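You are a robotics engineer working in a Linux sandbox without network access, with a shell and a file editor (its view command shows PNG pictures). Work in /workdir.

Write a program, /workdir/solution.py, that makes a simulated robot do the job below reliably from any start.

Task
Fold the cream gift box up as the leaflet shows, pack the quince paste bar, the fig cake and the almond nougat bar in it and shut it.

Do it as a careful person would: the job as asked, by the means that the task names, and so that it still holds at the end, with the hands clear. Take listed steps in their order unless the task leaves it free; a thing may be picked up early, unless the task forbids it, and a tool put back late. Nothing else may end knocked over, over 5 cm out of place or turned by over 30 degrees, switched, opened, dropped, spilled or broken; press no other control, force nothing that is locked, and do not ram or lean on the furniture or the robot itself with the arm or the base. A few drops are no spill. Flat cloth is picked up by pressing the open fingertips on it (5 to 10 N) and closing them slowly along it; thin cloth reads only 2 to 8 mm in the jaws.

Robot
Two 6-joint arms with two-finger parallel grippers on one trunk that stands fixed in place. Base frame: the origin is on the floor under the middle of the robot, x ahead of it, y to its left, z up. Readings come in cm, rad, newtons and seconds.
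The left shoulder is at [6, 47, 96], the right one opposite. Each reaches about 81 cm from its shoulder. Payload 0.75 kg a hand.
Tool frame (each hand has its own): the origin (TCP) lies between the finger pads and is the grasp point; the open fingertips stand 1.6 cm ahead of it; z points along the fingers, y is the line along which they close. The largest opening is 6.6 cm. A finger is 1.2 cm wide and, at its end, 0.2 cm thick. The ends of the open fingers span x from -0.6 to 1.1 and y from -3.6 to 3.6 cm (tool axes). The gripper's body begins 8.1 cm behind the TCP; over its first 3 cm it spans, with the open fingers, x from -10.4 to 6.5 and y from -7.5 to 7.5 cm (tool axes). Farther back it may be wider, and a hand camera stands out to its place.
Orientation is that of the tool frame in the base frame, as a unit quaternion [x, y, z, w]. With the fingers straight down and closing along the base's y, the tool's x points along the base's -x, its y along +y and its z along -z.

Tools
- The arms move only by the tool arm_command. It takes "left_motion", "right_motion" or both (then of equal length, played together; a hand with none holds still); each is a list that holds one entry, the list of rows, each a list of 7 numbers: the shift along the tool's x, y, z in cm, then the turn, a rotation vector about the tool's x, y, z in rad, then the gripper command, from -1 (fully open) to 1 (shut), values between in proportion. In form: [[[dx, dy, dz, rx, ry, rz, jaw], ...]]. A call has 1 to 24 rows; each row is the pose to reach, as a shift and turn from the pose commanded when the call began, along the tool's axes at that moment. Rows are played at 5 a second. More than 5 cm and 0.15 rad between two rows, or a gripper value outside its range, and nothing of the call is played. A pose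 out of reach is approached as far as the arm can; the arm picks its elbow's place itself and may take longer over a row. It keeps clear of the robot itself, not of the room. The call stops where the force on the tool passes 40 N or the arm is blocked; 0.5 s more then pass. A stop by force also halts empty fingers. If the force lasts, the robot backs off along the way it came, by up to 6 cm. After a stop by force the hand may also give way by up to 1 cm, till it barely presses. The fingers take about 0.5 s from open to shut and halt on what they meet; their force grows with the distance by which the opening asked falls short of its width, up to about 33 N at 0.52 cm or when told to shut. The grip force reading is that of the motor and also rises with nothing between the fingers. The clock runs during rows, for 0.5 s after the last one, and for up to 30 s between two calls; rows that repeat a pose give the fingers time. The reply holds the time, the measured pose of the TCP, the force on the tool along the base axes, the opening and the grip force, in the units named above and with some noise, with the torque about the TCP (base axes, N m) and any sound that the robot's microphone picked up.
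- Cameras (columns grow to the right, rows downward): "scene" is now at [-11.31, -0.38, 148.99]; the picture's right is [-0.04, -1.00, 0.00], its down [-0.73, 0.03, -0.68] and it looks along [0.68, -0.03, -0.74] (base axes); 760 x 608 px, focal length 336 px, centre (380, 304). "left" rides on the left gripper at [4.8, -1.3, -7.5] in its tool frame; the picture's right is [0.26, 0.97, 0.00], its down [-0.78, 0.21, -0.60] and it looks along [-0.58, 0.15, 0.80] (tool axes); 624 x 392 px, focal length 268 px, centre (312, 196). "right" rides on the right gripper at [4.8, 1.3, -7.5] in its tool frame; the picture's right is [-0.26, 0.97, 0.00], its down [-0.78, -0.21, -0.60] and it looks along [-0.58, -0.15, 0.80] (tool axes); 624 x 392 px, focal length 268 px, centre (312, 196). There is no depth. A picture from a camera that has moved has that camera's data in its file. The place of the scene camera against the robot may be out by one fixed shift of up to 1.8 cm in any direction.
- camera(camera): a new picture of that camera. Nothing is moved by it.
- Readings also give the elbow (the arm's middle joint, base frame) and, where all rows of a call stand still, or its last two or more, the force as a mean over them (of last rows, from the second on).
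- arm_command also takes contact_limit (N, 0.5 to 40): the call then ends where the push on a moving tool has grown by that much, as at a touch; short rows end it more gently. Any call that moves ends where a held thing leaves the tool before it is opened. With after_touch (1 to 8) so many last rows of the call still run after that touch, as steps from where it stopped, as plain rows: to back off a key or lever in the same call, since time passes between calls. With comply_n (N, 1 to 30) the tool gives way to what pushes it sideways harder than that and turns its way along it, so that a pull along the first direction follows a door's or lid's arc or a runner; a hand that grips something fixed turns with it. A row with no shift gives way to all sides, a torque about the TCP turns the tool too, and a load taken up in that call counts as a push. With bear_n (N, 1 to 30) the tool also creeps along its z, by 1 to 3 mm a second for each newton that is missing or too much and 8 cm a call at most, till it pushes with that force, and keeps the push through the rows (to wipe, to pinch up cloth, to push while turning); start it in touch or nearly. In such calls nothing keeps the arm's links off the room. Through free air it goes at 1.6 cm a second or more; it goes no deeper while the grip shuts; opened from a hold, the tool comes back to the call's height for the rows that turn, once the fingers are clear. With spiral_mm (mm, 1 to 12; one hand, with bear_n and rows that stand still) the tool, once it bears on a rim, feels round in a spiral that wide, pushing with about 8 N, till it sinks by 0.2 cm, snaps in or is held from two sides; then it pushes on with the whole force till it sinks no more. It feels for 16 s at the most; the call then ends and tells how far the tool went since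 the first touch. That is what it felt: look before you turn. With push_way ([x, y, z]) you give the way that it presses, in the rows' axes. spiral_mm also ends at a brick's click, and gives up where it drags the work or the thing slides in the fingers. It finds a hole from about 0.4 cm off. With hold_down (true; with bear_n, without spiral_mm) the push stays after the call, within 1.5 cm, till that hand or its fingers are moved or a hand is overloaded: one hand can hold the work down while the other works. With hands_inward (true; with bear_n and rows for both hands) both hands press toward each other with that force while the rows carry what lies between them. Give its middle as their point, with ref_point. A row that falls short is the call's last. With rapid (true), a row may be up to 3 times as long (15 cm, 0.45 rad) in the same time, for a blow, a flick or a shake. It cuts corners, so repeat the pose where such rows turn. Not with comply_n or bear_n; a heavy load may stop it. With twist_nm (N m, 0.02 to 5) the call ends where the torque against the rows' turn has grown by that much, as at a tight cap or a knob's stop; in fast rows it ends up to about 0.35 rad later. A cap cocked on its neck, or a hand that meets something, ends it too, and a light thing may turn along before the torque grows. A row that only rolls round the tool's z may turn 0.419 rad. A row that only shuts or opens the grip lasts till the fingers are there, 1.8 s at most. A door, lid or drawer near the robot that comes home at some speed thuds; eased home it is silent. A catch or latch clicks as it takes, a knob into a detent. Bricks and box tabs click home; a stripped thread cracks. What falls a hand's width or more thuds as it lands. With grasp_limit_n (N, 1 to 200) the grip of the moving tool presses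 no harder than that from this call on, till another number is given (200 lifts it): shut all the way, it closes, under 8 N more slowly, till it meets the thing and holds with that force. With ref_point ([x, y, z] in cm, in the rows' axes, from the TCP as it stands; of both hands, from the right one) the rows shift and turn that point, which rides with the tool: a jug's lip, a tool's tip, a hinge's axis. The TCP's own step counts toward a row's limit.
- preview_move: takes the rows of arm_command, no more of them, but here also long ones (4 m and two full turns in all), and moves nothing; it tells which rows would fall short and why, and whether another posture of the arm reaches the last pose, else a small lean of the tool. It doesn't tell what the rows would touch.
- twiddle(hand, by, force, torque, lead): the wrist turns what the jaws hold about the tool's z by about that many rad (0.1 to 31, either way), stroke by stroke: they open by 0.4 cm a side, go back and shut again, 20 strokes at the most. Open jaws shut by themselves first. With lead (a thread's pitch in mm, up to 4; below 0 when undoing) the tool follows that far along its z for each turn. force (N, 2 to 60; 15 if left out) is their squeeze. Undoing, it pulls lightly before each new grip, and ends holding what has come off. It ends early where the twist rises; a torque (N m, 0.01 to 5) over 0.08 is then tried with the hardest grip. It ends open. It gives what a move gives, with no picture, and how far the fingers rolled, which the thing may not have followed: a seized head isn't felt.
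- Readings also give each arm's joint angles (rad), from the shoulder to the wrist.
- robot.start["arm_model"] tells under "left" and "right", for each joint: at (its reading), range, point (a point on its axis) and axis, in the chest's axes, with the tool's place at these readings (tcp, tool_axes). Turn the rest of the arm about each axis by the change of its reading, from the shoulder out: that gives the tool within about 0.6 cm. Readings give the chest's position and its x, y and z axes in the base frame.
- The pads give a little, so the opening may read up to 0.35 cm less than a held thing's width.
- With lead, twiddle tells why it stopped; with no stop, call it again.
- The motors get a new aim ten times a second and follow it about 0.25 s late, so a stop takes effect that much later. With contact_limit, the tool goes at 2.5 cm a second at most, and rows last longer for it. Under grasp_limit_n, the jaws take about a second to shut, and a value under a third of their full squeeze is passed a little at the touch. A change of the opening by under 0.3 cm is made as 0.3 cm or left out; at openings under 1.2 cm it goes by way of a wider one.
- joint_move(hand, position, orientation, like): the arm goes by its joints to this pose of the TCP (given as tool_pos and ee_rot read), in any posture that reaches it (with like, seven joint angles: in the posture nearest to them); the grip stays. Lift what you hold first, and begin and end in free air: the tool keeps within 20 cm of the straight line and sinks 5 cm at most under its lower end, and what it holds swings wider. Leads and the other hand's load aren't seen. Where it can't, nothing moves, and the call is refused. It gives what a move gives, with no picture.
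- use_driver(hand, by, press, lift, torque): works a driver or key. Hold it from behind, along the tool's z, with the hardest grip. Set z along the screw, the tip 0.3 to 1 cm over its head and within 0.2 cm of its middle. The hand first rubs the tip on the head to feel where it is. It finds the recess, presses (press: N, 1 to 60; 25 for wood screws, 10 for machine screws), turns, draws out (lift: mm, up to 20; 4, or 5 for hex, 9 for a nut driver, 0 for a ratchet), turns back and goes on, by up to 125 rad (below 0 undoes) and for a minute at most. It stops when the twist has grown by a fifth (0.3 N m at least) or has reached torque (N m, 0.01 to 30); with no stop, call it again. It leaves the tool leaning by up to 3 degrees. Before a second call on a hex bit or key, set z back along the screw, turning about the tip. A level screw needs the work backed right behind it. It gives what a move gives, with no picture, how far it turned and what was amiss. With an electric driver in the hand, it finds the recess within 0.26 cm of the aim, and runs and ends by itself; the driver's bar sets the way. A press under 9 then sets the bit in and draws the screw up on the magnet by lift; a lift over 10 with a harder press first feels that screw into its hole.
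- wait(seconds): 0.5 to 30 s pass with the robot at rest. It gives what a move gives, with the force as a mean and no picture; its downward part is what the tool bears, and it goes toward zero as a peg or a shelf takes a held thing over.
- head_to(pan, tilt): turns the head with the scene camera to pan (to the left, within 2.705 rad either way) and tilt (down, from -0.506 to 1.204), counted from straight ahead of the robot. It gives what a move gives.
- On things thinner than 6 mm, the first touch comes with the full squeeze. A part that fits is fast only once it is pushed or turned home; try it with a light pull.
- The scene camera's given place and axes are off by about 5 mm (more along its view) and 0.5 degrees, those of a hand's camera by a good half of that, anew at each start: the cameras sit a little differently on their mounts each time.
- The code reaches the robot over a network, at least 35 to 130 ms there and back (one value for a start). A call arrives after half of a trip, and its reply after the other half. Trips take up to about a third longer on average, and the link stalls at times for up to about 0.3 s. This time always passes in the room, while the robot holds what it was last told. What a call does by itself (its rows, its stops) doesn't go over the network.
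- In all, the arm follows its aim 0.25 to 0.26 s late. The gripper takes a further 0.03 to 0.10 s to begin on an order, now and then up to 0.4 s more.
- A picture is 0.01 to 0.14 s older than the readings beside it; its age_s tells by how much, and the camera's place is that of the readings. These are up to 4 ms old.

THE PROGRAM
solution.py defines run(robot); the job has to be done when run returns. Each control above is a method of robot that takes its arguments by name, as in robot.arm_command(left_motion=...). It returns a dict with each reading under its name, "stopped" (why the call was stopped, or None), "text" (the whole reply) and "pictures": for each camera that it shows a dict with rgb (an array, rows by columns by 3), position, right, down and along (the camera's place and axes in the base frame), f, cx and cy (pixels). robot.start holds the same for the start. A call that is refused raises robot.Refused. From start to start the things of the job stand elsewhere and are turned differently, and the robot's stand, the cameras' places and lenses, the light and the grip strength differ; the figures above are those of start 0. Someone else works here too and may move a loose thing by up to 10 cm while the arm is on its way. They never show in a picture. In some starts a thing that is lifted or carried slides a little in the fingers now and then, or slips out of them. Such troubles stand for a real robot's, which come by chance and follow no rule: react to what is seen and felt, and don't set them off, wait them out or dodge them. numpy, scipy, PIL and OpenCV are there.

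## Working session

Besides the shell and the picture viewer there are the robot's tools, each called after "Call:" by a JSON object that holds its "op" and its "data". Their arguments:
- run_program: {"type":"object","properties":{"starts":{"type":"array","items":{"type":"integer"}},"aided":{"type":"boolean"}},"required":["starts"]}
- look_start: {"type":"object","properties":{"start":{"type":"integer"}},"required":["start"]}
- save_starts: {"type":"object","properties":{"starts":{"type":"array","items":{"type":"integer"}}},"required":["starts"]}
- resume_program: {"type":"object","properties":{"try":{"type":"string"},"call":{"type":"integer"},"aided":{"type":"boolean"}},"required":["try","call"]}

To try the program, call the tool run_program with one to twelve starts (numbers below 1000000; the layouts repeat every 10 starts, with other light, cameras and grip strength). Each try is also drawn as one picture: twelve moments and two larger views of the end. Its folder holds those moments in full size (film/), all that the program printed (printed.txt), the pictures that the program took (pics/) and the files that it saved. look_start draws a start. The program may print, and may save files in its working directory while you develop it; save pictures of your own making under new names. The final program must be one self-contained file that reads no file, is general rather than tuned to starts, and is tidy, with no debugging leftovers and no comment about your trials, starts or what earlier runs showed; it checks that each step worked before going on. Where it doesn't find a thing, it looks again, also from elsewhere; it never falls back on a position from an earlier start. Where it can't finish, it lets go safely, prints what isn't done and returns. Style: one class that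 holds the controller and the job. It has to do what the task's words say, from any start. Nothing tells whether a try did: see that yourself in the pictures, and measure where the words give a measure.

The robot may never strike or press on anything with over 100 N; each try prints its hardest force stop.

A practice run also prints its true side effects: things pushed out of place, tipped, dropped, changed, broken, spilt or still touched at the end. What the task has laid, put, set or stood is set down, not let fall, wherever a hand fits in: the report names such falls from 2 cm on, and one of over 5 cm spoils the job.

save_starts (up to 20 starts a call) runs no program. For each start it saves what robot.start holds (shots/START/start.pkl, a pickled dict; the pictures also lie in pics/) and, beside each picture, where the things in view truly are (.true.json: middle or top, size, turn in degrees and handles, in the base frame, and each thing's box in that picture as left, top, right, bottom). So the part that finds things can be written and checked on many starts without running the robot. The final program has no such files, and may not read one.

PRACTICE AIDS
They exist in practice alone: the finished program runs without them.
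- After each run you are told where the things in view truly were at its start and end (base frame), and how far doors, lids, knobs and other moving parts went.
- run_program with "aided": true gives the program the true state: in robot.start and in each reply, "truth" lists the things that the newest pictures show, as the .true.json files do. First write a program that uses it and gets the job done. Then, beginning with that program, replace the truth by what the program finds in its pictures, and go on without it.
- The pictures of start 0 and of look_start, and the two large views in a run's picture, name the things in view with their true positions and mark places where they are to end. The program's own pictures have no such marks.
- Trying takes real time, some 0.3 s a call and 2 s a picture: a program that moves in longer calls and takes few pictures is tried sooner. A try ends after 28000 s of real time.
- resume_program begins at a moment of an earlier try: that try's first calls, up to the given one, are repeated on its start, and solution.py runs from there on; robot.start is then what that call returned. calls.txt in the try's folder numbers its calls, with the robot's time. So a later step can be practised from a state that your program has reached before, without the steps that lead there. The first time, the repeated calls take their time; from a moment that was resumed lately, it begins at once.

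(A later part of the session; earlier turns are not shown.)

```bash
cd /workdir && cat src/e_shut.py src/f_job.py
```

```text
    # ---------------------------------------------------------------------------------- shutting

    def on_lid(self, hand, fold, point, axes, jaw=0.0, finger=(0, 0, 0), push=(0, 0, 0)):
        """A waypoint that rides on the lid: point and axes are counted from its hinge, with the lid upright."""
        return self.pose(hand, LID_HINGE + rx(fold) @ point, rx(fold) @ axes, jaw, rx(fold) @ finger, push)

    def on_tuck(self, hand, lid, fold, jaw=0.0, back=0.0, force=0.0):
        """The waypoint with the jaws astride the tuck flap, or that far back from there."""
        axes = rx(fold) @ lean(0, 18, 180)
        point = [4.8, -0.15, 11.17] + rx(fold) @ [0, 0, 2.2] - back * axes[:, 2]
        return self.on_lid(hand, lid, point, axes, jaw, push=-force * UP)

    def on_wing(self, hand, lid, jaw, push=(0, 0, 0)):
        """The waypoint with the lid and a wing that is folded against it between the jaws."""
        return self.on_lid(hand, lid, [6.5, -0.15 - 0.3 * jaw, 7.9], lean(5, 20, 180), jaw, push=push)

    def hold_tuck(self, hand):
        """Pinches the tuck flap, sets the lid upright and the box in its place by it, and holds the box down."""
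        lid, fold = self.folds["lid"], self.folds.get("tuck", 0.0)
        self.arrive({hand: self.on_tuck(hand, lid, fold, 4.0, 8.0)})
        self.confirm()
        self.touch(hand, self.on_tuck(hand, lid, fold, 4.0), step=1.5, settle=True)
        self.move(hand, self.on_tuck(hand, lid, fold), hold=3)
        self.note("pinched %.2f" % self.width(hand), "lid", "tuck")
        self.check_pinch(hand)
        self.move(hand, *[self.on_tuck(hand, part * lid, fold, force=3) for part in np.linspace(1, 0, 7)], step=1.0)
        self.origin, self.yaw = self.work_place()
        self.move(hand, self.on_tuck(hand, 0, fold), self.on_tuck(hand, 0, fold, force=10), step=0.7)
        self.folds.update(lid=0.0, tuck=fold)
        self.note("held", "lid", "tuck")

    def let_go_lid(self, hand):
        """Opens the jaws that hold the lid a little and draws them out to the side."""
        tip, outward = forward(hand, self.goal[hand])[0], rz(self.yaw) @ [HANDS[hand], 0, 0]
        self.move(hand, *[(tip + way * outward, None, jaw, np.zeros(3))
                          for way, jaw in ((0, 2.0), (0, 2.0), (3, 2.4), (6, 3.0), (10, 3.0))], step=1.0)

    def crease_tuck(self, hand):
        """Bends the pinched tuck flap far forward and back to where it will rest."""
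        self.move(hand, *[self.on_tuck(hand, 0, fold, force=10) for fold in range(0, 127, 9)],
                  *[self.on_tuck(hand, 0, fold, force=(120 - fold) / 7) for fold in range(120, 49, -10)], step=1.0)
        self.folds["tuck"] = 50.0
        self.note("creased", "lid", "tuck", "right wing")

    def fold_wing(self, hand, hold=0):
        """Pushes a wing forward from behind and pinches it to the lid, while the other hand holds the tuck flap."""
        def at(fold, radius=3.0, force=0.0):
            along, normal = rz(-fold) @ [1, 0, 0], rz(-fold) @ FRONT
            point = [9.2, 0, 7.9] + radius * along - 0.3 * normal
            return self.on_lid(hand, 0, point, lean(0, 20, 180), np.clip(1.2 - point[1], 0, OPEN), FRONT, force * normal)

        self.hold_tuck(OTHER[hand])
        self.arrive({hand: at(-18, 8.0)})
        self.work(hand, [at(-30), at(-5)], 0.7)
        self.follow(hand, [at(fold, force=min(2 + fold / 20, 4.5)) for fold in range(10, 137, 14)])
        self.note("136", "lid", f"{hand} wing")
        self.work(hand, [at(155, 2.8, 4.5)] + [self.on_wing(hand, 0, 0.0)] * (3 + hold), 0.6)
        self.check_pinch(hand, 2)
        self.folds[f"{hand} wing"] = 94.0

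    def crease_lid(self):
        """Folds the right wing, for just so long that it springs back to a right angle, and the tuck flap."""
        self.fold_wing("right", hold=7)
        self.let_go_lid("right")
        self.note("out", "lid", "right wing", "tuck")
        if self.folds["tuck"] < 35:
            self.crease_tuck("left")
        self.let_go_lid("left")

    def lid_creased(self):
        self.inspect("lid", "tuck")
        return "right wing" in self.folds and self.folds["tuck"] > 35

    def lower_lid(self):
        """Folds the left wing and swings the lid half shut, where the left hand is left holding it loosely."""
        self.fold_wing("left")
        lids = range(0, 46, 3)
        self.move_both({"left": [self.on_wing("left", lid, AJAR) for lid in lids],
                        "right": [self.on_tuck("right", lid, self.folds["tuck"], force=10 - lid / 5) for lid in lids]})
        self.folds["lid"] = 45.0
        self.note("half %.2f" % self.width("left"), "lid", "tuck", "left wing", "right wing")
        self.let_go_lid("right")
        self.note("right out", "lid", "left wing", "right wing", "tuck")

    def on_top(self, lid, above=0.0, force=0.0):
        """The right hand's waypoint with its fingertips on the outside of the lid."""
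        return self.pose("right", LID_HINGE + rx(lid) @ [-1.0, 0.5 + above, 8.6], lean(-85, 47), push=-force * UP)

    def tuck_in(self):
        """The left hand lowers the lid while the right one holds the tuck flap in, so that it passes behind the front wall.

        This goes in one quick stroke, since the left hand has to press its wing flat for as long as it lasts.
        """
        def behind(lid, fold, radius, force=0.0):
            point = LID_HINGE + rx(lid) @ [-6.3, 0, 11.17] + rx(lid + fold) @ [0, 0.45, radius]
            return self.pose("right", point, lean(-85, 47), push=force * rx(lid + fold) @ FRONT)

        self.arrive({"right": behind(45, 15, 5.5)})
        self.touch("right", behind(45, 30, 3.6), behind(45, 55, 3.2), step=0.8)
        self.note("touch", "lid", "tuck")
        stroke = {"left": [], "right": []}
        for lid, fold in [(45, fold) for fold in range(65, 116, 10)] + [(lid, 122) for lid in range(47, 72, 3)]:
            force = min(fold / 12 - 3, 7)
            stroke["right"].append(behind(lid, fold, np.interp(lid, (60, 71), (3.2, 2.6)), force))
            stroke["left"].append(self.on_wing("left", lid, AJAR * (fold < 70), -0.7 * force * (UP + rx(lid + fold) @ FRONT)))
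        stroke["left"].append(self.on_wing("left", 71, AJAR, -2 * UP - 3 * rx(193) @ FRONT))
        self.move_both(stroke, step=9.0)
        self.note("71", "lid", "tuck", "left wing")
        self.move_both({"right": [behind(70, 100, 2.4), behind(70, 65, 2.2), behind(70, 10, 2.0), self.on_top(70, 1.8), self.on_top(71)],
                        "left": [self.on_wing("left", 71, AJAR, -2 * UP)]}, step=0.8)
        self.note("on top", "lid", "tuck")
        self.let_go_lid("left")
        self.note("left out", "lid", "tuck", "left wing")
        self.move("right", self.on_top(80, force=4), self.on_top(90, force=5), step=0.4)
        self.note("90", "lid", "tuck")
        self.withdraw("right", (0, 0, 3), (0, 0, 6))
        self.withdraw("left", (4, 0, 8))
        self.folds.update(lid=90.0, tuck=90.0)
        self.note("free", "lid", "tuck", "left wing", "right wing")

    def shut(self):
        self.lower_lid()
        self.mark("half")
        self.tuck_in()

    def press_lid(self):
        self.arrive({"right": self.on_top(90, 6.0)})
        self.confirm()
        self.touch("right", self.on_top(90, 2.0), step=1.5, settle=True)
        self.touch("right", self.on_top(90, force=4), self.on_top(90, force=18), step=0.5, hold=2)
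        self.note(f"home {self.tipbox('right')}", "lid", "tuck")
        self.withdraw("right", (0, 0, 3), (0, 0, 6))

    def is_shut(self):
        self.inspect("lid", "tuck")
        return self.folds["lid"] > 78 and self.folds["tuck"] > 76

    # --------------------------------------------------------------------------------------- job

    def back_off(self):
        """Lets go and draws the hands back along their fingers, then upward; one that holds the box down goes last."""
        for hand in sorted(HANDS, key=lambda hand: -self.push[hand][2]):
            self.resync(hand)
            tip, axes = self.where(hand)
            jaw = min(self.width(hand) + 2.5, OPEN)
            for back in (8, 5, 2, 0):
                try:
                    self.move(hand, (tip, axes, jaw), (tip,), (tip - back * axes[:, 2],), (tip - back * axes[:, 2] + back * UP,),
                              step=1.5, grasp_limit_n=200)
                    break
                except RuntimeError:
                    continue

    def recentre(self, slack):
        """Brings the box back to its place if it has been pushed more than this far from there."""
        origin, yaw = self.work_place()
        if np.linalg.norm(self.origin - origin) > slack or abs(wrap(self.yaw - yaw)) > 3 * slack:
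            if self.folds.get("front", 0) > 22:
                self.slide_box("right")
            else:
                self.park()
                self.place_blank()

    def achieve(self, goal, step, check, slack=2.2):
        """Does a step, with the box within slack of its place, and repeats it until the check finds that it has worked."""
        for _ in range(4):
            try:
                if self.ready:
                    self.recentre(slack)
                step()
            except RuntimeError as trouble:
                print(f"{goal}: {trouble}")
                self.back_off()
            if check():
                return
        raise RuntimeError(f"{goal} did not work")

    def stands(self, least, *names):
        """A check that these creases stay folded at least so far."""
        return lambda: self.inspect(*names) > least

    def steps(self):
        """The job in the leaflet's order: each goal, the step that reaches it and its check."""
        return [
            ("laying out the work", self.prepare, lambda: self.ready),
            ("raising the front wall", self.raise_front, self.stands(22, "front")),
            ("folding the front wall", self.fold_front, self.stands(54, "front"), 7.0),
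            ("raising the back wall", self.raise_back, self.stands(32, "back")),
            ("folding the back wall", self.fold_back, self.stands(62, "back")),
            *[(f"folding the {hand} ears", partial(self.fold_ears, hand),
               self.stands(55, f"{hand} front ear", f"{hand} back ear"), 1.5) for hand in HANDS],
            *[(f"raising the {hand} side", partial(self.raise_side, hand), self.stands(28, f"{hand} outer")) for hand in HANDS],
            *[(f"latching the {hand} side", partial(self.close_side, hand), partial(self.side_latched, hand)) for hand in HANDS],
            ("packing", self.pack, lambda: len(self.look_into_box()) == len(WRAPPERS)),
            ("creasing the lid's flaps", self.crease_lid, self.lid_creased, 4.0),
            ("shutting the lid", self.shut, self.is_shut, 9.0),
            ("pressing the lid home", self.press_lid, self.is_shut, np.inf),
        ]

    def do_job(self):
        left = self.steps()
        try:
            while left:
                self.achieve(*left[0])
                del left[0]
            print("The box is folded, packed and shut.")
        except (RuntimeError, ValueError, cv2.error, self.robot.Refused) as trouble:
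            print(f"Giving up, since {trouble}. Not done: {', '.join(goal for goal, *_ in left)}.")
            self.back_off()
        with suppress(RuntimeError):
            self.park()
```

```bash
cd /workdir && cat src/a_head.py
```

```text
"""Folds a roll-end gift box from its flat blank, packs three sweets in it and shuts it.

Lengths are in cm, angles in degrees (joint angles in rad), forces in N. The box frame has its
origin on the table under the middle of the box's floor, u to the right, v to the lid, z up.
"""
import itertools
from contextlib import suppress
from functools import partial

import cv2
import numpy as np
from scipy.ndimage import gaussian_filter, map_coordinates
from scipy.optimize import least_squares
from scipy.spatial.transform import Rotation

HANDS = {"left": -1, "right": 1}
OTHER = {"left": "right", "right": "left"}
UP = np.array([0.0, 0.0, 1.0])


def unit(v):
    return np.asarray(v, float) / np.linalg.norm(v)


def wrap(angle, period=360.0):
    return (angle + period / 2) % period - period / 2


def cosd(angle):
    return np.cos(np.radians(angle))


def sind(angle):
    return np.sin(np.radians(angle))


def rx(angle):
    c, s = cosd(angle), sind(angle)
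    return np.array([[1, 0, 0], [0, c, -s], [0, s, c]])


def ry(angle):
    c, s = cosd(angle), sind(angle)
    return np.array([[c, 0, s], [0, 1, 0], [-s, 0, c]])


def rz(angle):
    c, s = cosd(angle), sind(angle)
    return np.array([[c, -s, 0], [s, c, 0], [0, 0, 1]])


def from_rotvec(v):
    return cv2.Rodrigues(np.array(v, float))[0]


def to_rotvec(matrix):
    return Rotation.from_matrix(matrix).as_rotvec()


# ---------------------------------------------------------------------------------------- arms

SHOULDER = np.array([6.0, -47.0, 96.0])
MIRROR = np.diag([1.0, -1.0, 1.0])
FINGERS_DOWN = np.diag([-1.0, 1.0, -1.0])
FLANGE = np.array([[0.0, 0, 1], [0, 1, 0], [-1, 0, 0]])
TIP = np.array([0.36, 0.0, 1.6])  # midway between the fingertips, in the tool frame
OPEN = 6.6
HAND_CORNERS = np.array([(x, y, z) for x, reach, z in ((-10.4, 2.3, -9.5), (-2.8, 7.5, -8.1), (2.5, 7.5, -8.1), (6.5, 2.4, -7.2))
                         for y in (-reach, reach)])
JOINT_LAG = np.array([0.002, 0.0135, 0.007, 0.003, 0.003, 0.003])  # friction over stiffness
JOINT_SAG = np.array([0.0, 0.013, -0.006, 0.0, 0.005, 0.0])
JOINT_STIFFNESS = np.array([85.0, 280.0, 270.0, 45.0, 100.0, 15.0])  # N m / rad


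def lean(azimuth, elevation, roll=0.0):
    """Tool axes with the wrist in this direction from the fingertips; at roll 0 the jaws are level."""
    return rz(azimuth + 180) @ ry(elevation - 90) @ FINGERS_DOWN @ rz(roll)


def forward(hand, q):
    """Fingertip point and tool axes at these joint angles."""
    a = np.degrees(q)
    upper = rz(a[0]) @ ry(a[1])
    fore = upper @ ry(a[2] - 90)
    axes = fore @ rx(a[3]) @ ry(a[4]) @ rx(a[5]) @ FLANGE
    tip = SHOULDER + upper @ [6, 0, 30] + fore @ [30, 0, 0] + axes @ (TIP + [0, 0, 20])
    return (MIRROR @ tip, MIRROR @ axes @ MIRROR) if hand == "left" else (tip, axes)


def inverse(hand, tip, axes):
    """Joint angles for this fingertip point and these tool axes; a RuntimeError if the arm cannot take them."""
    if hand == "left":
        tip, axes = MIRROR @ tip, MIRROR @ axes @ MIRROR
    wrist = tip - axes @ (TIP + [0, 0, 20]) - SHOULDER
    upper, fore, crook = np.hypot(6, 30), 30.0, np.arctan2(6, 30)
    if np.linalg.norm(wrist) > 59.9:
        raise RuntimeError(f"the {hand} arm is too short")
    bend = np.arccos((wrist @ wrist - upper ** 2 - fore ** 2) / (2 * upper * fore))
    waist = np.arctan2(wrist[1], wrist[0])
    shoulder = (np.arctan2(np.hypot(*wrist[:2]), wrist[2]) - crook
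                - np.arctan2(fore * np.sin(bend), upper + fore * np.cos(bend)))
    local = (rz(np.degrees(waist)) @ ry(np.degrees(shoulder + bend + crook) - 90)).T @ axes
    pitch = np.arccos(np.clip(local[0, 2], -1, 1))
    twist = np.arctan2(local[1, 2], -local[2, 2])
    jaws = (rx(np.degrees(twist)) @ ry(np.degrees(pitch))).T @ local[:, 1]
    roll = np.arctan2(jaws[2], jaws[1])
    if shoulder > 1.17 or not 0.1 < pitch < 2.12 or max(abs(twist), abs(roll)) > 2.95:
        raise RuntimeError(f"a joint of the {hand} arm is at its limit")
    return np.array([waist, shoulder, bend + crook, twist, pitch, roll])


def command_row(start, end, jaw):
    """The row of an arm command that leads from one (tip, axes) to another."""
    shift = start[1].T @ (end[0] - end[1] @ TIP - start[0]) + TIP
    return np.r_[shift, to_rotvec(start[1].T @ end[1]), np.clip(1 - 2 * jaw / OPEN, -1, 1)].tolist()


def within_row(hand, start, end):
    """The joint angles as far from start toward end as one row may go."""
    row = command_row(forward(hand, start), forward(hand, end), 0.0)
    return start + (end - start) / max(1.0, np.linalg.norm(row[:3]) / 4.8, np.linalg.norm(row[3:6]) / 0.143)


def levers(hand, q):
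    """For each joint, how the fingertip point moves per radian."""
    tip = forward(hand, q)[0]
    return np.array([forward(hand, q + 1e-5 * e)[0] - tip for e in np.eye(6)]) / 1e-5


# ----------------------------------------------------------------------------------------- box

CARD = 0.3
HALF_DEPTH = 5.75
LID_HINGE = np.array([0.0, 5.8, 5.43])
FRONT = np.array([0.0, -1.0, 0.0])


def both_halves(points):
    return points + [(-u, v) for u, v in points[::-1]]


def make_panels():
    """Each panel's parent, a point on its crease, the way outward from it, and its flat outline."""
    panels = {
        "floor": (None, (0, 0), (1, 0), both_halves([(10.33, -5.75), (10.33, 5.75)])),
        "front": ("floor", (0, -5.75), (0, -1), both_halves([(9.98, -11.05), (9.98, -5.75)])),
        "back": ("floor", (0, 5.75), (0, 1), both_halves([(9.98, 5.75), (9.98, 11.03)])),
        "lid": ("back", (0, 11.03), (0, 1), both_halves([(9.2, 11.03), (9.2, 22.2)])),
        "tuck": ("lid", (0, 22.2), (0, 1), both_halves([(8.85, 22.2), (8.85, 25.2), (8.3, 26.4), (7.0, 26.95)])),
    }
    ear = [(9.98, 5.95), (15.0, 5.95), (15.5, 6.2), (15.5, 9.3), (12.8, 10.7), (9.98, 10.95)]
    for hand, side in HANDS.items():
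        for name, parent, outline in (
                ("front ear", "front", [(u, -v) for u, v in ear]),
                ("back ear", "back", ear),
                ("outer", "floor", [(10.33, -5.75), (15.64, -5.75), (15.64, 5.75), (10.33, 5.75)]),
                ("top", f"{hand} outer", [(15.64, -5.6), (16.3, -5.6), (16.3, 5.6), (15.64, 5.6)]),
                ("inner", f"{hand} top", [(16.3, -5.45), (21.6, -5.3), (21.6, 5.3), (16.3, 5.45)]),
                ("wing", "lid", [(9.2, 11.1), (11.2, 12.2), (13.0, 14.6), (13.8, 17.2), (13.8, 20.3), (9.2, 21.6)])):
            panels[f"{hand} {name}"] = (parent, (side * outline[0][0], 0), (side, 0),
                                        [(side * u, v) for u, v in outline])
    return {name: (parent, np.array([*point, CARD / 2]), np.array([*way, 0.0]),
                   np.array([(u, v, CARD / 2) for u, v in outline]))
            for name, (parent, point, way, outline) in panels.items()}


PANELS = make_panels()


def panel_frames(folds):
    """For each panel, the turn and shift that take its flat points to where these folds put them."""
    frames = {None: (np.eye(3), np.zeros(3))}
    for name, (parent, point, way, _) in PANELS.items():
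        turn, shift = frames[parent]
        fold = from_rotvec(np.array([way[1], -way[0], 0]) * np.radians(folds.get(name, 0.0)))
        frames[name] = (turn @ fold, shift + turn @ (point - fold @ point))
    return frames


def rim_samples(outline, spacing=0.4):
    """Points along a convex outline, with the edge's direction and its outward normal at each."""
    rows = []
    for a, b in zip(outline, np.roll(outline, -1, 0)):
        count = int(np.linalg.norm(b - a) / spacing)
        normal = np.cross(unit(b - a), UP)
        normal *= np.sign(normal @ (a - outline.mean(0)))
        rows += [(a + (b - a) * (k + 0.5) / count, unit(b - a), normal) for k in range(count)]
    return np.array(rows)


RIMS = {name: rim_samples(panel[3]) for name, panel in PANELS.items()}
RIM_OWNER = np.concatenate([np.full(len(rim), k) for k, rim in enumerate(RIMS.values())])
RIM = np.concatenate(list(RIMS.values()))


def folded(folds, points, owners):
    """Flat points of the blank, each on the panel with that number, after folding."""
    frames = panel_frames(folds)
    turns = np.array([frames[name][0] for name in PANELS])
    shifts = np.array([frames[name][1] for name in PANELS])
    return np.einsum("nij,nj->ni", turns[owners], points) + shifts[owners]


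# ------------------------------------------------------------------------------------ pictures

# outlines of the two fingertips as the right hand's camera sees them, in the tool frame
FINGER_OUTLINES = np.array([[(0.6, 4.15, 1.62), (0.88, 3.3, 1.62), (-0.16, 3.3, 1.62), (-1.21, 3.68, 1.62)],
                            [(0.6, -4.37, 1.62), (0.88, -3.3, 1.62), (-0.16, -3.3, 1.62), (-1.3, -4.04, 1.62)]])


def project(view, pose, points):
    """Pixels of these points for a camera at this pose (position, axes); nan behind the camera."""
    d = (points - pose[0]) @ pose[1]
    depth = np.where(d[..., 2:] > 1.0, d[..., 2:], np.nan)
    return view["centre"] + view["f"] * d[..., :2] / depth


def on_plane(view, pose, pixels, height):
    """The points at this height that these pixels show; far away for pixels above the horizon."""
    rays = (pixels - view["centre"]) / view["f"] @ pose[1][:, :2].T + pose[1][:, 2]
    return pose[0] + rays * (height - pose[0][2]) / np.minimum(rays[..., 2:], -1e-3)


def sample(image, pixels):
    pixels = np.nan_to_num(pixels, nan=-9.0)
    return map_coordinates(image, [pixels[..., 1], pixels[..., 0]], order=1, cval=0.0)


def silhouette(view, pose, folds):
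    """Mask of the pixels that the card covers."""
    mask = np.zeros(view["blue"].shape, np.uint8)
    frames = panel_frames(folds)
    for name, panel in PANELS.items():
        turn, shift = frames[name]
        corners = np.concatenate([panel[3] + CARD / 2 * UP, panel[3] - CARD / 2 * UP]) @ turn.T + shift
        pixels = project(view, pose, corners)
        if np.isfinite(pixels).all():
            cv2.fillConvexPoly(mask, cv2.convexHull(np.int32(pixels * 16)), 1, shift=4)
    return mask


def match_rim(view, pose, folds, reach):
    """Finds the card's edge against the table within reach pixels of where it is expected.

    Returns the flat points that were found, their panels, their pixels and the edge's normals.
    """
    def seen(points):
        return project(view, pose, folded(folds, points, RIM_OWNER))

    middle = seen(RIM[:, 0])
    normal = (seen(RIM[:, 0] + 0.05 * RIM[:, 1]) - middle)[:, ::-1] * [1, -1]
    normal /= np.linalg.norm(normal, axis=1, keepdims=True) + 1e-9
    normal *= np.sign(((seen(RIM[:, 0] + 0.05 * RIM[:, 2]) - middle) * normal).sum(1))[:, None]
    face = np.sign(((seen(RIM[:, 0] + 0.05 * UP) - middle) * normal).sum(1))
    points = RIM[:, 0] + np.nan_to_num(face)[:, None] * CARD / 2 * UP
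    pixels = seen(points)
    covered = silhouette(view, pose, folds).astype(np.float32)
    keep = np.isfinite(pixels + normal).all(1)
    keep &= (sample(covered, pixels + 2 * normal) < 0.3) & (sample(covered, pixels + 4 * normal) < 0.3)
    points, owners, pixels, normal = points[keep], RIM_OWNER[keep], pixels[keep], normal[keep]

    steps = np.arange(-reach - 3, reach + 3.1, 0.5)
    line = pixels[:, None] + normal[:, None] * steps[:, None]
    blue, card, wood = (sample(view[key], line) for key in ("blue", "card", "wood"))
    drop = (blue[:, 4:-8] - blue[:, 8:-4]) * (card[:, :-12] > 0.5) * (wood[:, 12:] > 0.5)
    best = np.argmax(drop * np.exp(-0.5 * (steps[6:-6] / reach) ** 2), 1).clip(1, drop.shape[1] - 2)
    before, peak, after = (drop[np.arange(len(best)), best + k] for k in (-1, 0, 1))
    offset = steps[6:-6][best] + 0.5 * np.clip(0.5 * (before - after) / np.minimum(before - 2 * peak + after, -1e-3), -1, 1)
    good = peak > 14
    return points[good], owners[good], (pixels + normal * offset[:, None])[good], normal[good]


def edge_support(view, slopes, pose, folds, names):
    """How much of the rim of these panels, and of those that hang on them, lies on edges in the picture."""
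    family = set(names)
    for child, panel in PANELS.items():
        family |= {child} if panel[0] in family else set()
    own = np.isin(RIM_OWNER, [k for k, panel in enumerate(PANELS) if panel in family])
    first, second = (project(view, pose, folded(folds, RIM[own, 0] + k * RIM[own, 1], RIM_OWNER[own])) for k in (0, 0.4))
    along = np.nan_to_num(second - first)
    length = np.linalg.norm(along, axis=1)
    normal = along[:, ::-1] * [1, -1] / (length[:, None] + 1e-9)
    reach = 2 if view["camera"] in HANDS else 1
    right, down = (sample(slope, first[:, None] + normal[:, None] * np.arange(-reach, reach + 1)[:, None])
                   for slope in slopes)
    across = abs(right * normal[:, :1] + down * normal[:, 1:]) - 0.5 * abs(right * normal[:, 1:] - down * normal[:, :1])
    return (across.max(1) / 0.04).clip(0, 1) @ np.minimum(length, 1)


def align(views, state, spread, reaches):
    """Fits the parameters x so that the card's outline lies on its edges in all the views.

    state(x) gives the cameras' poses in the box frame and the folds; spread is how far each
    parameter may well be from zero. Returns x, its covariance and the number of edge points that fit.
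    """
    x = np.zeros(len(spread))
    prior = np.diag(1 / np.square(spread))
    information, fitting = prior, 0
    for reach in reaches:
        poses, folds = state(x)
        matches = [match_rim(view, pose, folds, reach) for view, pose in zip(views, poses)]

        def errors(y):
            poses, folds = state(y)
            return np.nan_to_num(np.concatenate([
                ((project(view, pose, folded(folds, points, owners)) - pixels) * normal).sum(1)
                for view, pose, (points, owners, pixels, normal) in zip(views, poses, matches)]))

        error = errors(x)
        slopes = np.column_stack([(errors(x + 1e-3 * s * e) - error) / (1e-3 * s)
                                  for s, e in zip(spread, np.eye(len(x)))])
        for _ in range(5):
            weight = 0.2 / ((0.2 * reach) ** 2 + error ** 2)
            information = slopes.T @ (slopes * weight[:, None]) + prior
            step = -np.linalg.solve(information, slopes.T @ (weight * error) + prior @ x)
            x, error = x + step, error + slopes @ step
        fitting = int((abs(error) < 1.0).sum())
    return x, np.linalg.inv(information), fitting


def find_finger(view, pixels):
    """How far a fingertip's outline lies in the picture from these pixels."""
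    points, normals = [], []
    for a, b in zip(pixels, pixels[1:]):
        normal = unit((b - a)[::-1] * [1, -1])
        normals += [normal * np.sign(normal @ (a - pixels.mean(0)))] * 12
        points += list(a + (b - a) * np.linspace(0.1, 0.9, 12)[:, None])
    points, normals = np.array(points), np.array(normals)
    shift = np.zeros(2)
    for span, step in ((24, 1.0), (1.2, 0.15)):
        grid = shift + np.array(list(itertools.product(np.arange(-span, span + 0.01, step), repeat=2)))
        inside, outside = (sample(view["red"], grid[:, None] + points + k * normals) for k in (-1, 1))
        dark = sample(view["red"], grid[:, None] + points - 4 * normals) < 70
        shift = grid[np.argmax((np.sqrt((outside - inside).clip(0)) * dark).sum(1))]
    return shift


# ------------------------------------------------------------------------------------- packets

WRAPPERS = {"quince paste bar": (0.585, 0.304, 0.111), "fig cake": (0.385, 0.23, 0.385),
            "almond nougat bar": (0.308, 0.452, 0.24)}  # shares of red, green and blue
PACKET = np.array([7.8, 4.2, 2.1])


def grasp_height(axes):
    """How far over the table the fingertips' middle has to be, so that the lower one keeps off it."""
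    return 0.8 + 0.6 * abs(axes[2, 1])


def colours(view, pose, points):
    """The shares of red, green and blue that the view shows at these points, and their brightness."""
    pixels = project(view, pose, points)
    rgb = np.stack([sample(view[key], pixels) for key in ("red", "green", "blue")], -1)
    light = rgb.sum(-1)
    return rgb / (light[..., None] + 1), light


def has_hue(name, shares, light):
    """Which of these colours may be the packet's wrapper, in glare or in shade."""
    tint, wanted = shares - 1 / 3, np.array(WRAPPERS[name]) - 1 / 3
    along = tint @ unit(wanted)
    return (light > 60) & (along > 0.3 * np.linalg.norm(wanted)) & (along > 0.78 * np.linalg.norm(tint, axis=-1))


def match_packet(view, pose, name, middle, span, cell, yaws, far):
    """Looks for a packet's top, a white label in a frame of its wrapper's colour, within span of this point.

    The leaflet, which begins at x = far, is left out. Returns how well it fits, and its x, y and yaw.
    """
    half, reach = int(6 / cell), int((span + 6) / cell)
    x, y = np.mgrid[-reach:reach + 1, -reach:reach + 1] * cell
    shares, light = colours(view, pose, middle + np.dstack([x, y, 0 * x]))
    wrapper, white = (np.clip(1.6 - np.linalg.norm(shares - colour, axis=2) / 0.06, 0, 1) for colour in (WRAPPERS[name], 1 / 3))
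    layers = np.float32(np.dstack([wrapper, white * np.clip(light / 200 - 0.7, 0, 1), has_hue(name, shares, light)]))
    layers[middle[0] + x > np.where(abs(middle[1] + y) < 32, far, 72)] = 0
    x, y = np.mgrid[-half:half + 1, -half:half + 1] * cell
    best = (0.0, None)
    for yaw in yaws:
        along, across = abs(x * cosd(yaw) + y * sind(yaw)), abs(y * cosd(yaw) - x * sind(yaw))
        top, label = (np.clip(np.minimum(part * PACKET[0] - along, part * PACKET[1] - across) / cell + 0.5, 0, 1)
                      for part in (0.5, 0.35))
        round_it = np.maximum(along - PACKET[0] / 2, across - PACKET[1] / 2) > 1.4
        frame, label, round_it = (mask / mask.sum() for mask in (top - label, label, round_it))
        shape = np.float32(np.dstack([frame + 0.2 * label - round_it, 0.8 * label - 0.6 * frame - 0.2 * round_it,
                                      0.5 * frame - 0.2 * round_it]))
        _, score, _, (column, row) = cv2.minMaxLoc(cv2.matchTemplate(layers, shape, cv2.TM_CCORR))
        if score > best[0]:
            best = (score, np.array([*(middle[:2] + (np.array([row, column]) + half - reach) * cell), yaw]))
    return best
```

```bash
cd /workdir && cat src/b_core.py
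```

```text
def to_table(view, pose, height, key, cell=0.5):
    """A layer of the view as a map of the plane at this height: rows along x, columns along y."""
    x, y = np.meshgrid(np.arange(*MAP_X, cell), np.arange(*MAP_Y, cell), indexing="ij")
    return sample(view[key], project(view, pose, np.stack([x, y, np.full_like(x, height)], -1)))


MAP_X, MAP_Y = (-10.0, 95.0), (-70.0, 70.0)
PRESS_POINTS = [np.array([side * u, v, CARD]) for side in (-1, 1) for u, v in (
    (19, 0), (13, 0), (12.7, -8.3), (12.7, 8.3), (11.3, 18), (6, 24.5), (7, -8.4), (7, 13), (7, 0))]
BLANK_MIDDLE = np.array([0.0, 6.0, 0.0])
HOLD_FORCE = 17.0
AJAR = 1.5  # jaws that hold a wing to the lid without pressing it flat, which would set it too far in
FOLD_RANGES = {"front": (0.0, 79), "back": (0.0, 91), "ear": (-36.0, 91)}  # where a crease may rest with the sides open
SLOTS = (-5.4, 0.0, 5.4)  # u of the packets in the box
ASIDE = np.array([22.0, -3.0, 15.0])  # where a hand is clear of the box, in the box frame


class BoxPacker:
    """Drives both arms and does the job. A step that goes wrong raises a RuntimeError and is tried again."""

    def __init__(self, robot):
        self.robot = robot
        self.reading = robot.start
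        self.offset = {hand: np.zeros(6) for hand in HANDS}  # true joint angles less the readings
        self.mount_error = {camera: np.zeros(6) for camera in (*HANDS, "scene")}
        self.white = {}
        self.goal, self.aim, self.way, self.push, self.jaw = {}, {}, {}, {}, {}
        for hand in HANDS:
            self.resync(hand)
            self.jaw[hand] = self.width(hand)
        self.sightings, self.fingertips, self.stations = [], [], []
        self.origin, self.yaw, self.folds = np.zeros(3), 0.0, {}
        self.table, self.far = None, None  # the table's outline, and the x where the things at its back begin
        self.clicks, self.latched, self.ready = 0, set(), False

    # ------------------------------------------------------------------------------------ motion

    def joints(self, hand):
        return np.array(self.reading[f"{hand}_joint angles"])[[0, 1, 3, 4, 5, 6]]

    def width(self, hand):
        return self.reading[f"{hand}_gripper_width"]

    def where(self, hand):
        return forward(hand, self.joints(hand) + self.offset[hand])

    def resync(self, hand):
        """Takes the arm's measured posture as its commanded one, as the robot does after a stop."""
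        self.goal[hand] = self.joints(hand) + self.offset[hand]
        self.aim[hand] = self.joints(hand) - JOINT_SAG
        self.way[hand], self.push[hand] = np.zeros(6), np.zeros(3)

    def rows(self, hand, waypoints, step):
        """Straight lines through the waypoints (tip, axes, jaw, push), cut into rows; None keeps a value."""
        last = [*forward(hand, self.goal[hand]), self.jaw[hand], self.push[hand]]
        rows = []
        for waypoint in waypoints:
            tip, axes, jaw, push = [old if new is None else np.asarray(new, float)
                                    for old, new in itertools.zip_longest(last, waypoint)]
            turn = to_rotvec(last[1].T @ axes)
            count = int(np.ceil(max(1, np.linalg.norm(tip - last[0]) / step - 1e-6, np.linalg.norm(turn) / 0.11,
                                    np.linalg.norm(push - last[3]) / 5)))
            for part in np.arange(1, count + 1) / count:
                q = inverse(hand, last[0] + part * (tip - last[0]), last[1] @ from_rotvec(part * turn))
                rows.append((q, last[2] + part * (jaw - last[2]), last[3] + part * (push - last[3])))
            last = [tip, axes, jaw, push]
        return rows

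    def joint_rows(self, hand, tip, axes, jaw):
        """Rows for a straight flight in which the wrist's joints turn evenly, so that it cannot flip."""
        start, end = self.goal[hand], inverse(hand, tip, axes)
        first = last = forward(hand, start)
        rows, q = [], start
        for part in np.linspace(0, 1, 300)[1:-1]:
            q = q + (end - start) / 299
            q[:3] += np.linalg.solve(levers(hand, q)[:3].T, first[0] + part * (tip - first[0]) - forward(hand, q)[0])
            pose = forward(hand, q)
            if np.linalg.norm(pose[0] - last[0]) > 3.0 or np.linalg.norm(to_rotvec(last[1].T @ pose[1])) > 0.1:
                rows.append((q, jaw, np.zeros(3)))
                last = pose
        return rows + [(end, jaw, np.zeros(3))]

    def play(self, paths, hold=0, settle=False, **options):
        """Plays rows on one arm or both, leading each joint by its friction; False after a stop."""
        length = max(map(len, paths.values())) + hold
        for first in range(0, length, 24):
            motions = {}
            for hand, path in paths.items():
                start, motion = forward(hand, self.aim[hand]), []
                for k in range(first, min(first + 24, length)):
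                    q, jaw, push = path[min(k, len(path) - 1)]
                    self.way[hand] = np.clip(self.way[hand] + (q - self.goal[hand]) / 0.002, -1, 1)
                    self.aim[hand] = within_row(hand, self.aim[hand], q - self.offset[hand] - JOINT_SAG + JOINT_LAG * self.way[hand]
                                                + levers(hand, q) @ push / 100 / JOINT_STIFFNESS)
                    self.goal[hand], self.jaw[hand], self.push[hand] = q, float(jaw), push
                    motion.append(command_row(start, forward(hand, self.aim[hand]), jaw))
                motions[f"{hand}_motion"] = [motion]
            try:
                self.reading = self.robot.arm_command(**motions, **options)
            except self.robot.Refused as refusal:
                raise RuntimeError(f"a move was refused: {refusal}") from refusal
            self.clicks += self.reading["text"].partition("heard:")[2].count("click")
            if self.reading["stopped"] or "out of reach" in self.reading["text"]:
                holding = {hand: [(self.goal[hand], self.jaw[hand], self.push[hand])] * 2
                           for hand in HANDS if hand not in paths and self.push[hand].any() and self.reading["stopped"]}
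                for hand in HANDS if self.reading["stopped"] else paths:
                    self.resync(hand)
                if holding:
                    self.play(holding)
                return False
        if settle:
            for hand in paths:
                error = self.joints(hand) + self.offset[hand] - self.goal[hand]
                self.aim[hand] = self.aim[hand] + 0.7 * error * (abs(self.way[hand]) > 0.99)
        return True

    def can_follow(self, hand, postures):
        """Asks the robot whether the arm can pass through these joint angles without meeting the robot itself."""
        postures = [*np.linspace(self.goal[hand], postures[0], 7)[1:-1], *postures]
        motion = [command_row(forward(hand, self.aim[hand]), forward(hand, q - self.offset[hand] - JOINT_SAG), OPEN)
                  for q in postures]
        try:
            return "fall short" not in self.robot.preview_move(**{f"{hand}_motion": [motion]})["text"]
        except self.robot.Refused:
            return False

    def move(self, hand, *waypoints, step=3.0, **options):
        return self.play({hand: self.rows(hand, waypoints, step)}, **options)

    def touch(self, hand, *waypoints, **options):
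        """A move that has to reach its end."""
        if not self.move(hand, *waypoints, **options):
            raise RuntimeError(f"the {hand} hand was stopped")

    def move_both(self, waypoints, step=3.0, **options):
        """Moves the hands together, so that they pass each of their waypoints at the same time."""
        return self.play({hand: self.rows(hand, points, step) for hand, points in waypoints.items()}, **options)

    def fly(self, targets):
        """Takes hands through free air to (tip, axes, jaw)."""
        paths = {}
        for hand, target in targets.items():
            try:
                paths[hand] = self.rows(hand, [target], 3.5)
                if abs(np.diff([self.goal[hand]] + [row[0] for row in paths[hand]], axis=0)).max() > 0.3:
                    raise RuntimeError("the wrist would flip")
            except RuntimeError:
                paths[hand] = self.joint_rows(hand, *target[:3])
        if not self.play(paths, hold=1, settle=True):
            raise RuntimeError("an arm was stopped on its way")

    def at(self, point):
        return self.origin + rz(self.yaw) @ point

    def in_box(self, hand):
        """Where the hand's fingertips are, in the box frame."""
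        return rz(-self.yaw) @ (self.where(hand)[0] - self.origin)

    def pose(self, hand, point, axes, jaw=0.0, finger=(0, 0, 0), push=(0, 0, 0)):
        """A waypoint from values in the box frame, given as for the right hand and mirrored for the left.

        The point is midway between the fingertips, or on the one that lies more in the direction finger.
        """
        flip = rz(self.yaw) @ np.diag([HANDS[hand], 1.0, 1.0])
        tip = point - axes[:, 1] * np.sign(axes[:, 1] @ finger) * jaw / 2
        return self.origin + flip @ tip, flip @ axes @ np.diag([1.0, HANDS[hand], 1.0]), jaw, flip @ push

    def room_pose(self, hand, point, azimuth, elevation, roll=0.0):
        """The same from values in the base frame, with the height counted from the table."""
        flip = MIRROR if hand == "left" else np.eye(3)
        return flip @ point + self.origin[2] * UP, flip @ lean(azimuth, elevation, roll) @ flip

    def park(self):
        self.fly({hand: (*self.room_pose(hand, (27, -41, 99 - self.origin[2]), -160, 85), OPEN) for hand in HANDS})

    # ------------------------------------------------------------------------------------ seeing

    def take(self, camera):
        """A new picture, white-balanced and split into the layers that the searches use."""
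        picture = self.robot.camera(camera=camera)["pictures"][camera]
        rgb = gaussian_filter(picture["rgb"].astype(np.float32), (0.7, 0.7, 0))
        bright = (rgb[..., 0] > 150) & (rgb[..., 2] > 0.64 * rgb[..., 0])
        if camera not in self.white and bright.sum() > 3000:
            self.white[camera] = np.median(rgb[bright], 0)
        red, green, blue = np.moveaxis(rgb * 205 / self.white.get(camera, np.array([210, 200, 180])), -1, 0)
        axes = Rotation.from_matrix(np.column_stack([picture[key] for key in ("right", "down", "along")])).as_matrix()
        view = {"camera": camera, "f": picture["f"], "centre": np.array([picture["cx"], picture["cy"]]) - 0.5,
                "mount": (np.array(picture["position"]), axes), "q": None,
                "red": red, "green": green, "blue": blue,
                "card": np.float32((blue > 0.66 * red) & (red > 78) & (green > 0.8 * red)),
                "wood": np.float32((blue < 0.6 * red) & (red > 40) & (green < 0.88 * red))}
        if camera in HANDS:
            view["q"] = self.joints(camera)
            tip, tool = forward(camera, view["q"])
            view["mount"] = (tool.T @ (view["mount"][0] - tip) + TIP, tool.T @ axes)
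        return view

    @staticmethod
    def mounted(view, error):
        return view["mount"][0] + error[:3], view["mount"][1] @ from_rotvec(error[3:])

    def camera_pose(self, view, offset=None, mount_error=None):
        """Where the camera truly was, in the base frame."""
        camera = view["camera"]
        position, axes = self.mounted(view, (mount_error or self.mount_error)[camera])
        if camera not in HANDS:
            return position, axes
        tip, tool = forward(camera, view["q"] + (offset or self.offset)[camera])
        return tip + tool @ (position - TIP), tool @ axes

    @staticmethod
    def in_box_frame(pose, origin, yaw):
        return rz(-yaw) @ (pose[0] - origin), rz(-yaw) @ pose[1]

    def search_blank(self, view):
        """Looks for the flat blank's shape all over the table, and for the table's height by its size."""
        pose, best = self.camera_pose(view), (0.0, None, None)
        heights = [self.origin[2]] if self.stations else np.arange(66.0, 84.0, 2.0)
        shapes = {}
        for yaw in range(-180, 180, 4):
            shape = np.zeros((65, 65), np.uint8)
            for panel in PANELS.values():
                cv2.fillConvexPoly(shape, np.int32(((panel[3] @ rz(yaw).T)[:, 1::-1] + 32) * 16), 1, shift=4)
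            ring = cv2.dilate(shape, np.ones((7, 7), np.uint8)) - shape
            shapes[yaw] = np.float32(shape / shape.sum() - ring / ring.sum())
        for height in heights:
            signs = np.float32(to_table(view, pose, height, "card", 1.0) - to_table(view, pose, height, "wood", 1.0))
            for yaw, shape in shapes.items():
                _, score, _, (column, row) = cv2.minMaxLoc(cv2.matchTemplate(signs, shape, cv2.TM_CCORR))
                if score > best[0]:
                    best = (score, np.array([MAP_X[0] + row + 32, MAP_Y[0] + column + 32, height]), yaw)
        if best[0] < 0.85:
            return False
        _, self.origin, self.yaw = best
        return self.track([view], reaches=(6, 4, 3, 2), slack=2.0) > 60

    def track(self, views, free=(), reaches=(12, 8, 5, 3, 2), slack=1.0):
        """Refines the box's place and the folds named in free; returns how many edge points agree."""
        cameras = [self.camera_pose(view) for view in views]

        def unpack(x):
            return (self.origin + [x[0], x[1], 0], self.yaw + x[2],
                    {**self.folds, **{name: self.folds.get(name, 0.0) + d for name, d in zip(free, x[3:])}})

        def state(x):
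            origin, yaw, folds = unpack(x)
            return [self.in_box_frame(camera, origin, yaw) for camera in cameras], folds

        x, _, fitting = align(views, state, np.r_[slack, slack, 3 * slack, [6.0] * len(free)], reaches)
        self.origin, self.yaw, self.folds = unpack(x)
        return fitting

    def sight(self, view):
        """Notes where the camera stood against the flat blank, and where it saw the fingertips."""
        position, axes = self.in_box_frame(self.camera_pose(view), self.origin, self.yaw)
        own = view["camera"] in HANDS

        def state(x):
            return [(position + x[:3], from_rotvec(x[3:]) @ axes)], {}

        spread = [1.0] * 3 + [0.06] * 3 if own else [3.0] * 3 + [0.04] * 3
        x, covariance, fitting = align([view], state, np.array(spread),
                                       (35, 25, 15, 8, 5, 3, 2) if own else (6, 4, 3, 2))
        note = {key: view[key] for key in ("camera", "q", "mount", "f", "centre")}
        if fitting > 45:
            noise = np.diag(np.square([0.05] * 3 + [0.002] * 3)) if own else 0.0
            self.sightings.append({**note, "pose": state(x)[0][0], "station": len(self.stations) - 1,
                                   "weight": np.linalg.inv(np.linalg.cholesky(covariance + noise))})
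        if own and self.width(view["camera"]) > OPEN - 0.1:
            for outline in FINGER_OUTLINES * [1, HANDS[view["camera"]], 1]:
                pixels = project(view, view["mount"], outline)
                self.fingertips.append({**note, "point": outline[1:3].mean(0), "pixel": find_finger(view, pixels)
                                        + project(view, view["mount"], outline[1:3].mean(0))})

    def calibrate(self):
        """Fits joint offsets, camera mounts, table height and the blank's places to all the sightings."""
        spread = np.r_[[0.04] * 12, ([0.25] * 3 + [0.005] * 3) * 2, [1.2] * 3 + [0.009] * 3]

        def unpack(x):
            return (dict(zip(HANDS, x[:12].reshape(2, 6))), dict(zip(self.mount_error, x[12:30].reshape(3, 6))),
                    x[30], x[31:].reshape(-1, 3))

        def errors(x):
            offset, mount_error, height, stations = unpack(x)
            rows = [x[:30] / spread]
            for note in self.sightings:
                bx, by, yaw = stations[note["station"]]
                position, axes = self.in_box_frame(self.camera_pose(note, offset, mount_error), [bx, by, height], yaw)
                rows.append(note["weight"] @ np.r_[position - note["pose"][0], to_rotvec(axes @ note["pose"][1].T)])
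            for note in self.fingertips:
                mount = self.mounted(note, mount_error[note["camera"]])
                rows.append((project(note, mount, note["point"]) - note["pixel"]) / 1.5)
            return np.concatenate(rows)

        start = np.r_[np.ravel(list(self.offset.values())), np.ravel(list(self.mount_error.values())),
                      self.origin[2], np.ravel(self.stations)]
        fit = least_squares(errors, start, loss="soft_l1", f_scale=2.0, x_scale="jac", max_nfev=30)
        offset, self.mount_error, height, stations = unpack(fit.x)
        for hand in HANDS:
            self.goal[hand] = self.goal[hand] + offset[hand] - self.offset[hand]
        self.offset, self.stations = offset, list(stations)
        self.origin, self.yaw = np.array([*stations[-1][:2], height]), stations[-1][2]
        return fit

    def find_blank(self):
        """Finds the flat blank in the scene camera, moving the arms out of the way if need be."""
        for attempt in range(3):
            view = self.take("scene")
            if self.search_blank(view):
                return view
            self.fly({hand: (*self.room_pose(hand, (26, -44, 99 + 3 * attempt - self.origin[2]), -170, 85), OPEN) for hand in HANDS})
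        raise RuntimeError("the flat box is not to be seen")

    def survey(self, poses):
        """Takes pictures of the blank from these poses of both hands and calibrates the robot with them."""
        for _ in range(3):
            view = self.find_blank()
            origin, yaw, count = self.origin, self.yaw, len(self.sightings)
            self.stations.append(np.array([*origin[:2], yaw]))
            self.sight(view)
            for pose in poses:
                self.fly({hand: (*self.room_pose(hand, *pose), OPEN) for hand in HANDS})
                for hand in HANDS:
                    self.sight(self.take(hand))
            self.park()
            self.find_blank()
            if np.linalg.norm(self.origin - origin) < 0.3 and abs(wrap(self.yaw - yaw)) < 1.0:
                return self.calibrate()
            del self.sightings[count:], self.stations[-1]
        raise RuntimeError("the box does not lie still")

    def map_table(self, view):
        """Notes the part of the table that is seen to be there, and where the things at its back begin."""
        pose = self.camera_pose(view)
        wood = np.uint8((to_table(view, pose, self.origin[2], "wood", 1.0) > 0.5) & (abs(np.arange(*MAP_Y)) < 48))
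        _, labels, stats, _ = cv2.connectedComponentsWithStats(cv2.morphologyEx(wood, cv2.MORPH_OPEN, np.ones((3, 3))))
        areas = stats[1:, cv2.CC_STAT_AREA]
        rows, columns = np.nonzero(np.isin(labels, 1 + np.flatnonzero(areas > 0.25 * areas.max())))
        self.table = cv2.convexHull(np.float32(np.c_[rows + MAP_X[0], columns + MAP_Y[0]]))
        blank = silhouette(view, self.in_box_frame(pose, self.origin, self.yaw), self.folds)
        view["other"] = view["card"] * (1 - cv2.dilate(blank, np.ones((7, 7), np.uint8)))
        x = np.arange(*MAP_X, 0.5)
        middle = abs(np.arange(*MAP_Y, 0.5)) < 25
        blocked = (to_table(view, pose, self.origin[2], "other")[:, middle] > 0.5).sum(1) > 16
        self.far = x[np.argmax((blocked & (x > 50)) | (x > 80))]

    # ------------------------------------------------------------------------- moving the blank

    def work_place(self):
        """Origin and yaw for the box, lid away from the robot; the flat blank lies a little askew, to leave room for the hand."""
        x = max(37.0, self.table[..., 0].min() + 8.5)
        if self.folds.get("back", 0) > 30:
            return np.array([x + 0.5, 0.0, self.origin[2]]), -90.0
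        if self.folds.get("front", 0) > 22:
            return np.array([min(self.far - 28.0, x - 0.5), -1.0, self.origin[2]]), -90.0
        return np.array([min(self.far - 28.8, x - 0.5), 2.0, self.origin[2]]), -76.0

    def blank_path(self, middle, turn, count):
        """The blank's origin and yaw while its middle goes straight to this place and it turns so far."""
        start = self.at(BLANK_MIDDLE)
        return [(start + part * (middle - start) - rz(self.yaw + part * turn) @ BLANK_MIDDLE, self.yaw + part * turn)
                for part in np.linspace(0, 1, count)]

    def plan_drag(self, middle, turn):
        """The two points, as far apart as can be, by which the hands can take the blank along that path."""
        path = self.blank_path(middle, turn, 4)
        farthest = [(origin + RIM[::4, 0] @ rz(yaw).T)[:, 0].max() for origin, yaw in path]
        if max(farthest) > max(self.far - 1.0, farthest[0] + 0.1):
            return None
        tracks = {hand: [] for hand in HANDS}
        for hand, point in itertools.product(HANDS, PRESS_POINTS):
            track = np.array([origin + rz(yaw) @ point for origin, yaw in path])
            try:
                for tip in track:
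                    inverse(hand, tip, self.drag_axes(hand))
            except RuntimeError:
                continue
            if all(tip[0] > 28 and cv2.pointPolygonTest(self.table, tuple(map(float, tip[:2])), True) > 1 for tip in track):
                tracks[hand].append((point, track))
        pairs = [(np.linalg.norm(a - b), {"left": a, "right": b})
                 for (a, left), (b, right) in itertools.product(tracks["left"], tracks["right"])
                 if (left - right)[:, 1].min() > 9]
        apart, points = max(pairs, key=lambda pair: pair[0], default=(0, None))
        return points if apart > 22 or abs(turn) < 15 else None

    def drag_axes(self, hand):
        return self.room_pose(hand, (0, 0, 0), -112, 58)[1]

    def drag(self, points, middle, turn):
        """Presses two fingertips on the blank and slides it over the table."""
        path = self.blank_path(middle, turn, 9)
        tracks = {hand: np.array([origin + rz(yaw) @ point for origin, yaw in path]) + 0.3 * UP
                  for hand, point in points.items()}
        self.fly({hand: (track[0] + 7 * UP, self.drag_axes(hand), 0.0) for hand, track in tracks.items()})
        self.move_both({hand: [(track[0] + 1.5 * UP,)] for hand, track in tracks.items()}, step=1.5, settle=True)
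        self.move_both({hand: [(track[0],), (None, None, None, -10 * UP)] for hand, track in tracks.items()}, step=0.5)
        pace = max(np.linalg.norm(np.diff(track, axis=0), axis=1).max() for track in tracks.values())
        paths = {}
        for hand, track in tracks.items():
            fine = np.array([np.interp(np.linspace(0, 8, int(8 * pace) + 4), range(9), c) for c in track.T]).T
            paths[hand] = [(b, None, None, 5 * (b - a) / (np.linalg.norm(b - a) + 0.05) - 10 * UP)
                           for a, b in zip(fine, fine[1:])]
        self.play({hand: [(inverse(hand, tip, self.drag_axes(hand)), 0.0, push) for tip, _, _, push in path]
                   for hand, path in paths.items()}, hold=1)
        self.move_both({hand: [(self.where(hand)[0], None, None, np.zeros(3)), (self.where(hand)[0] + 7 * UP,)]
                        for hand in HANDS}, step=2.0)
        self.origin, self.yaw = path[-1]

    def place_blank(self):
        """Slides and turns the flat blank to where both arms can work on it, with its lid away from the robot."""
        for _ in range(12):
            self.map_table(self.find_blank())
            origin, yaw = self.work_place()
            goal, needed = origin + rz(yaw) @ BLANK_MIDDLE, wrap(yaw - self.yaw)
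            pivot = np.array([min(self.far - 26.5, 43.0), 0.0, self.origin[2]])
            if abs(needed) < 4 and np.linalg.norm(self.origin - origin) < 1.5:
                return
            for limit in (60, 48, 36, 24, 12, 0):
                turn = np.clip(needed, -limit, limit)
                middle = goal if turn == needed else pivot
                points = self.plan_drag(middle, turn)
                if points:
                    self.drag(points, middle, turn)
                    self.park()
                    break
        raise RuntimeError("the flat box could not be brought into place")

    def prepare(self):
        self.robot.head_to(pan=0.0, tilt=0.95)
        self.park()
        self.survey([((36, -14, 20), -130, 85, 0), ((42, -15, 16), -100, 62, 35), ((33, -13, 17), -130, 60, 80)])
        self.map_table(self.find_blank())
        self.mark("surveyed")
        self.clear_room(list(WRAPPERS))
        self.mark("cleared")
        self.place_blank()
        self.survey([((38, -17, 9), -90, 35, 90), ((48, -14, 11), -90, 45, 90), ((36, -11, 11), -110, 65, 0),
                     ((38, -12, 13), -150, 55, 60)])
        self.ready = True
```

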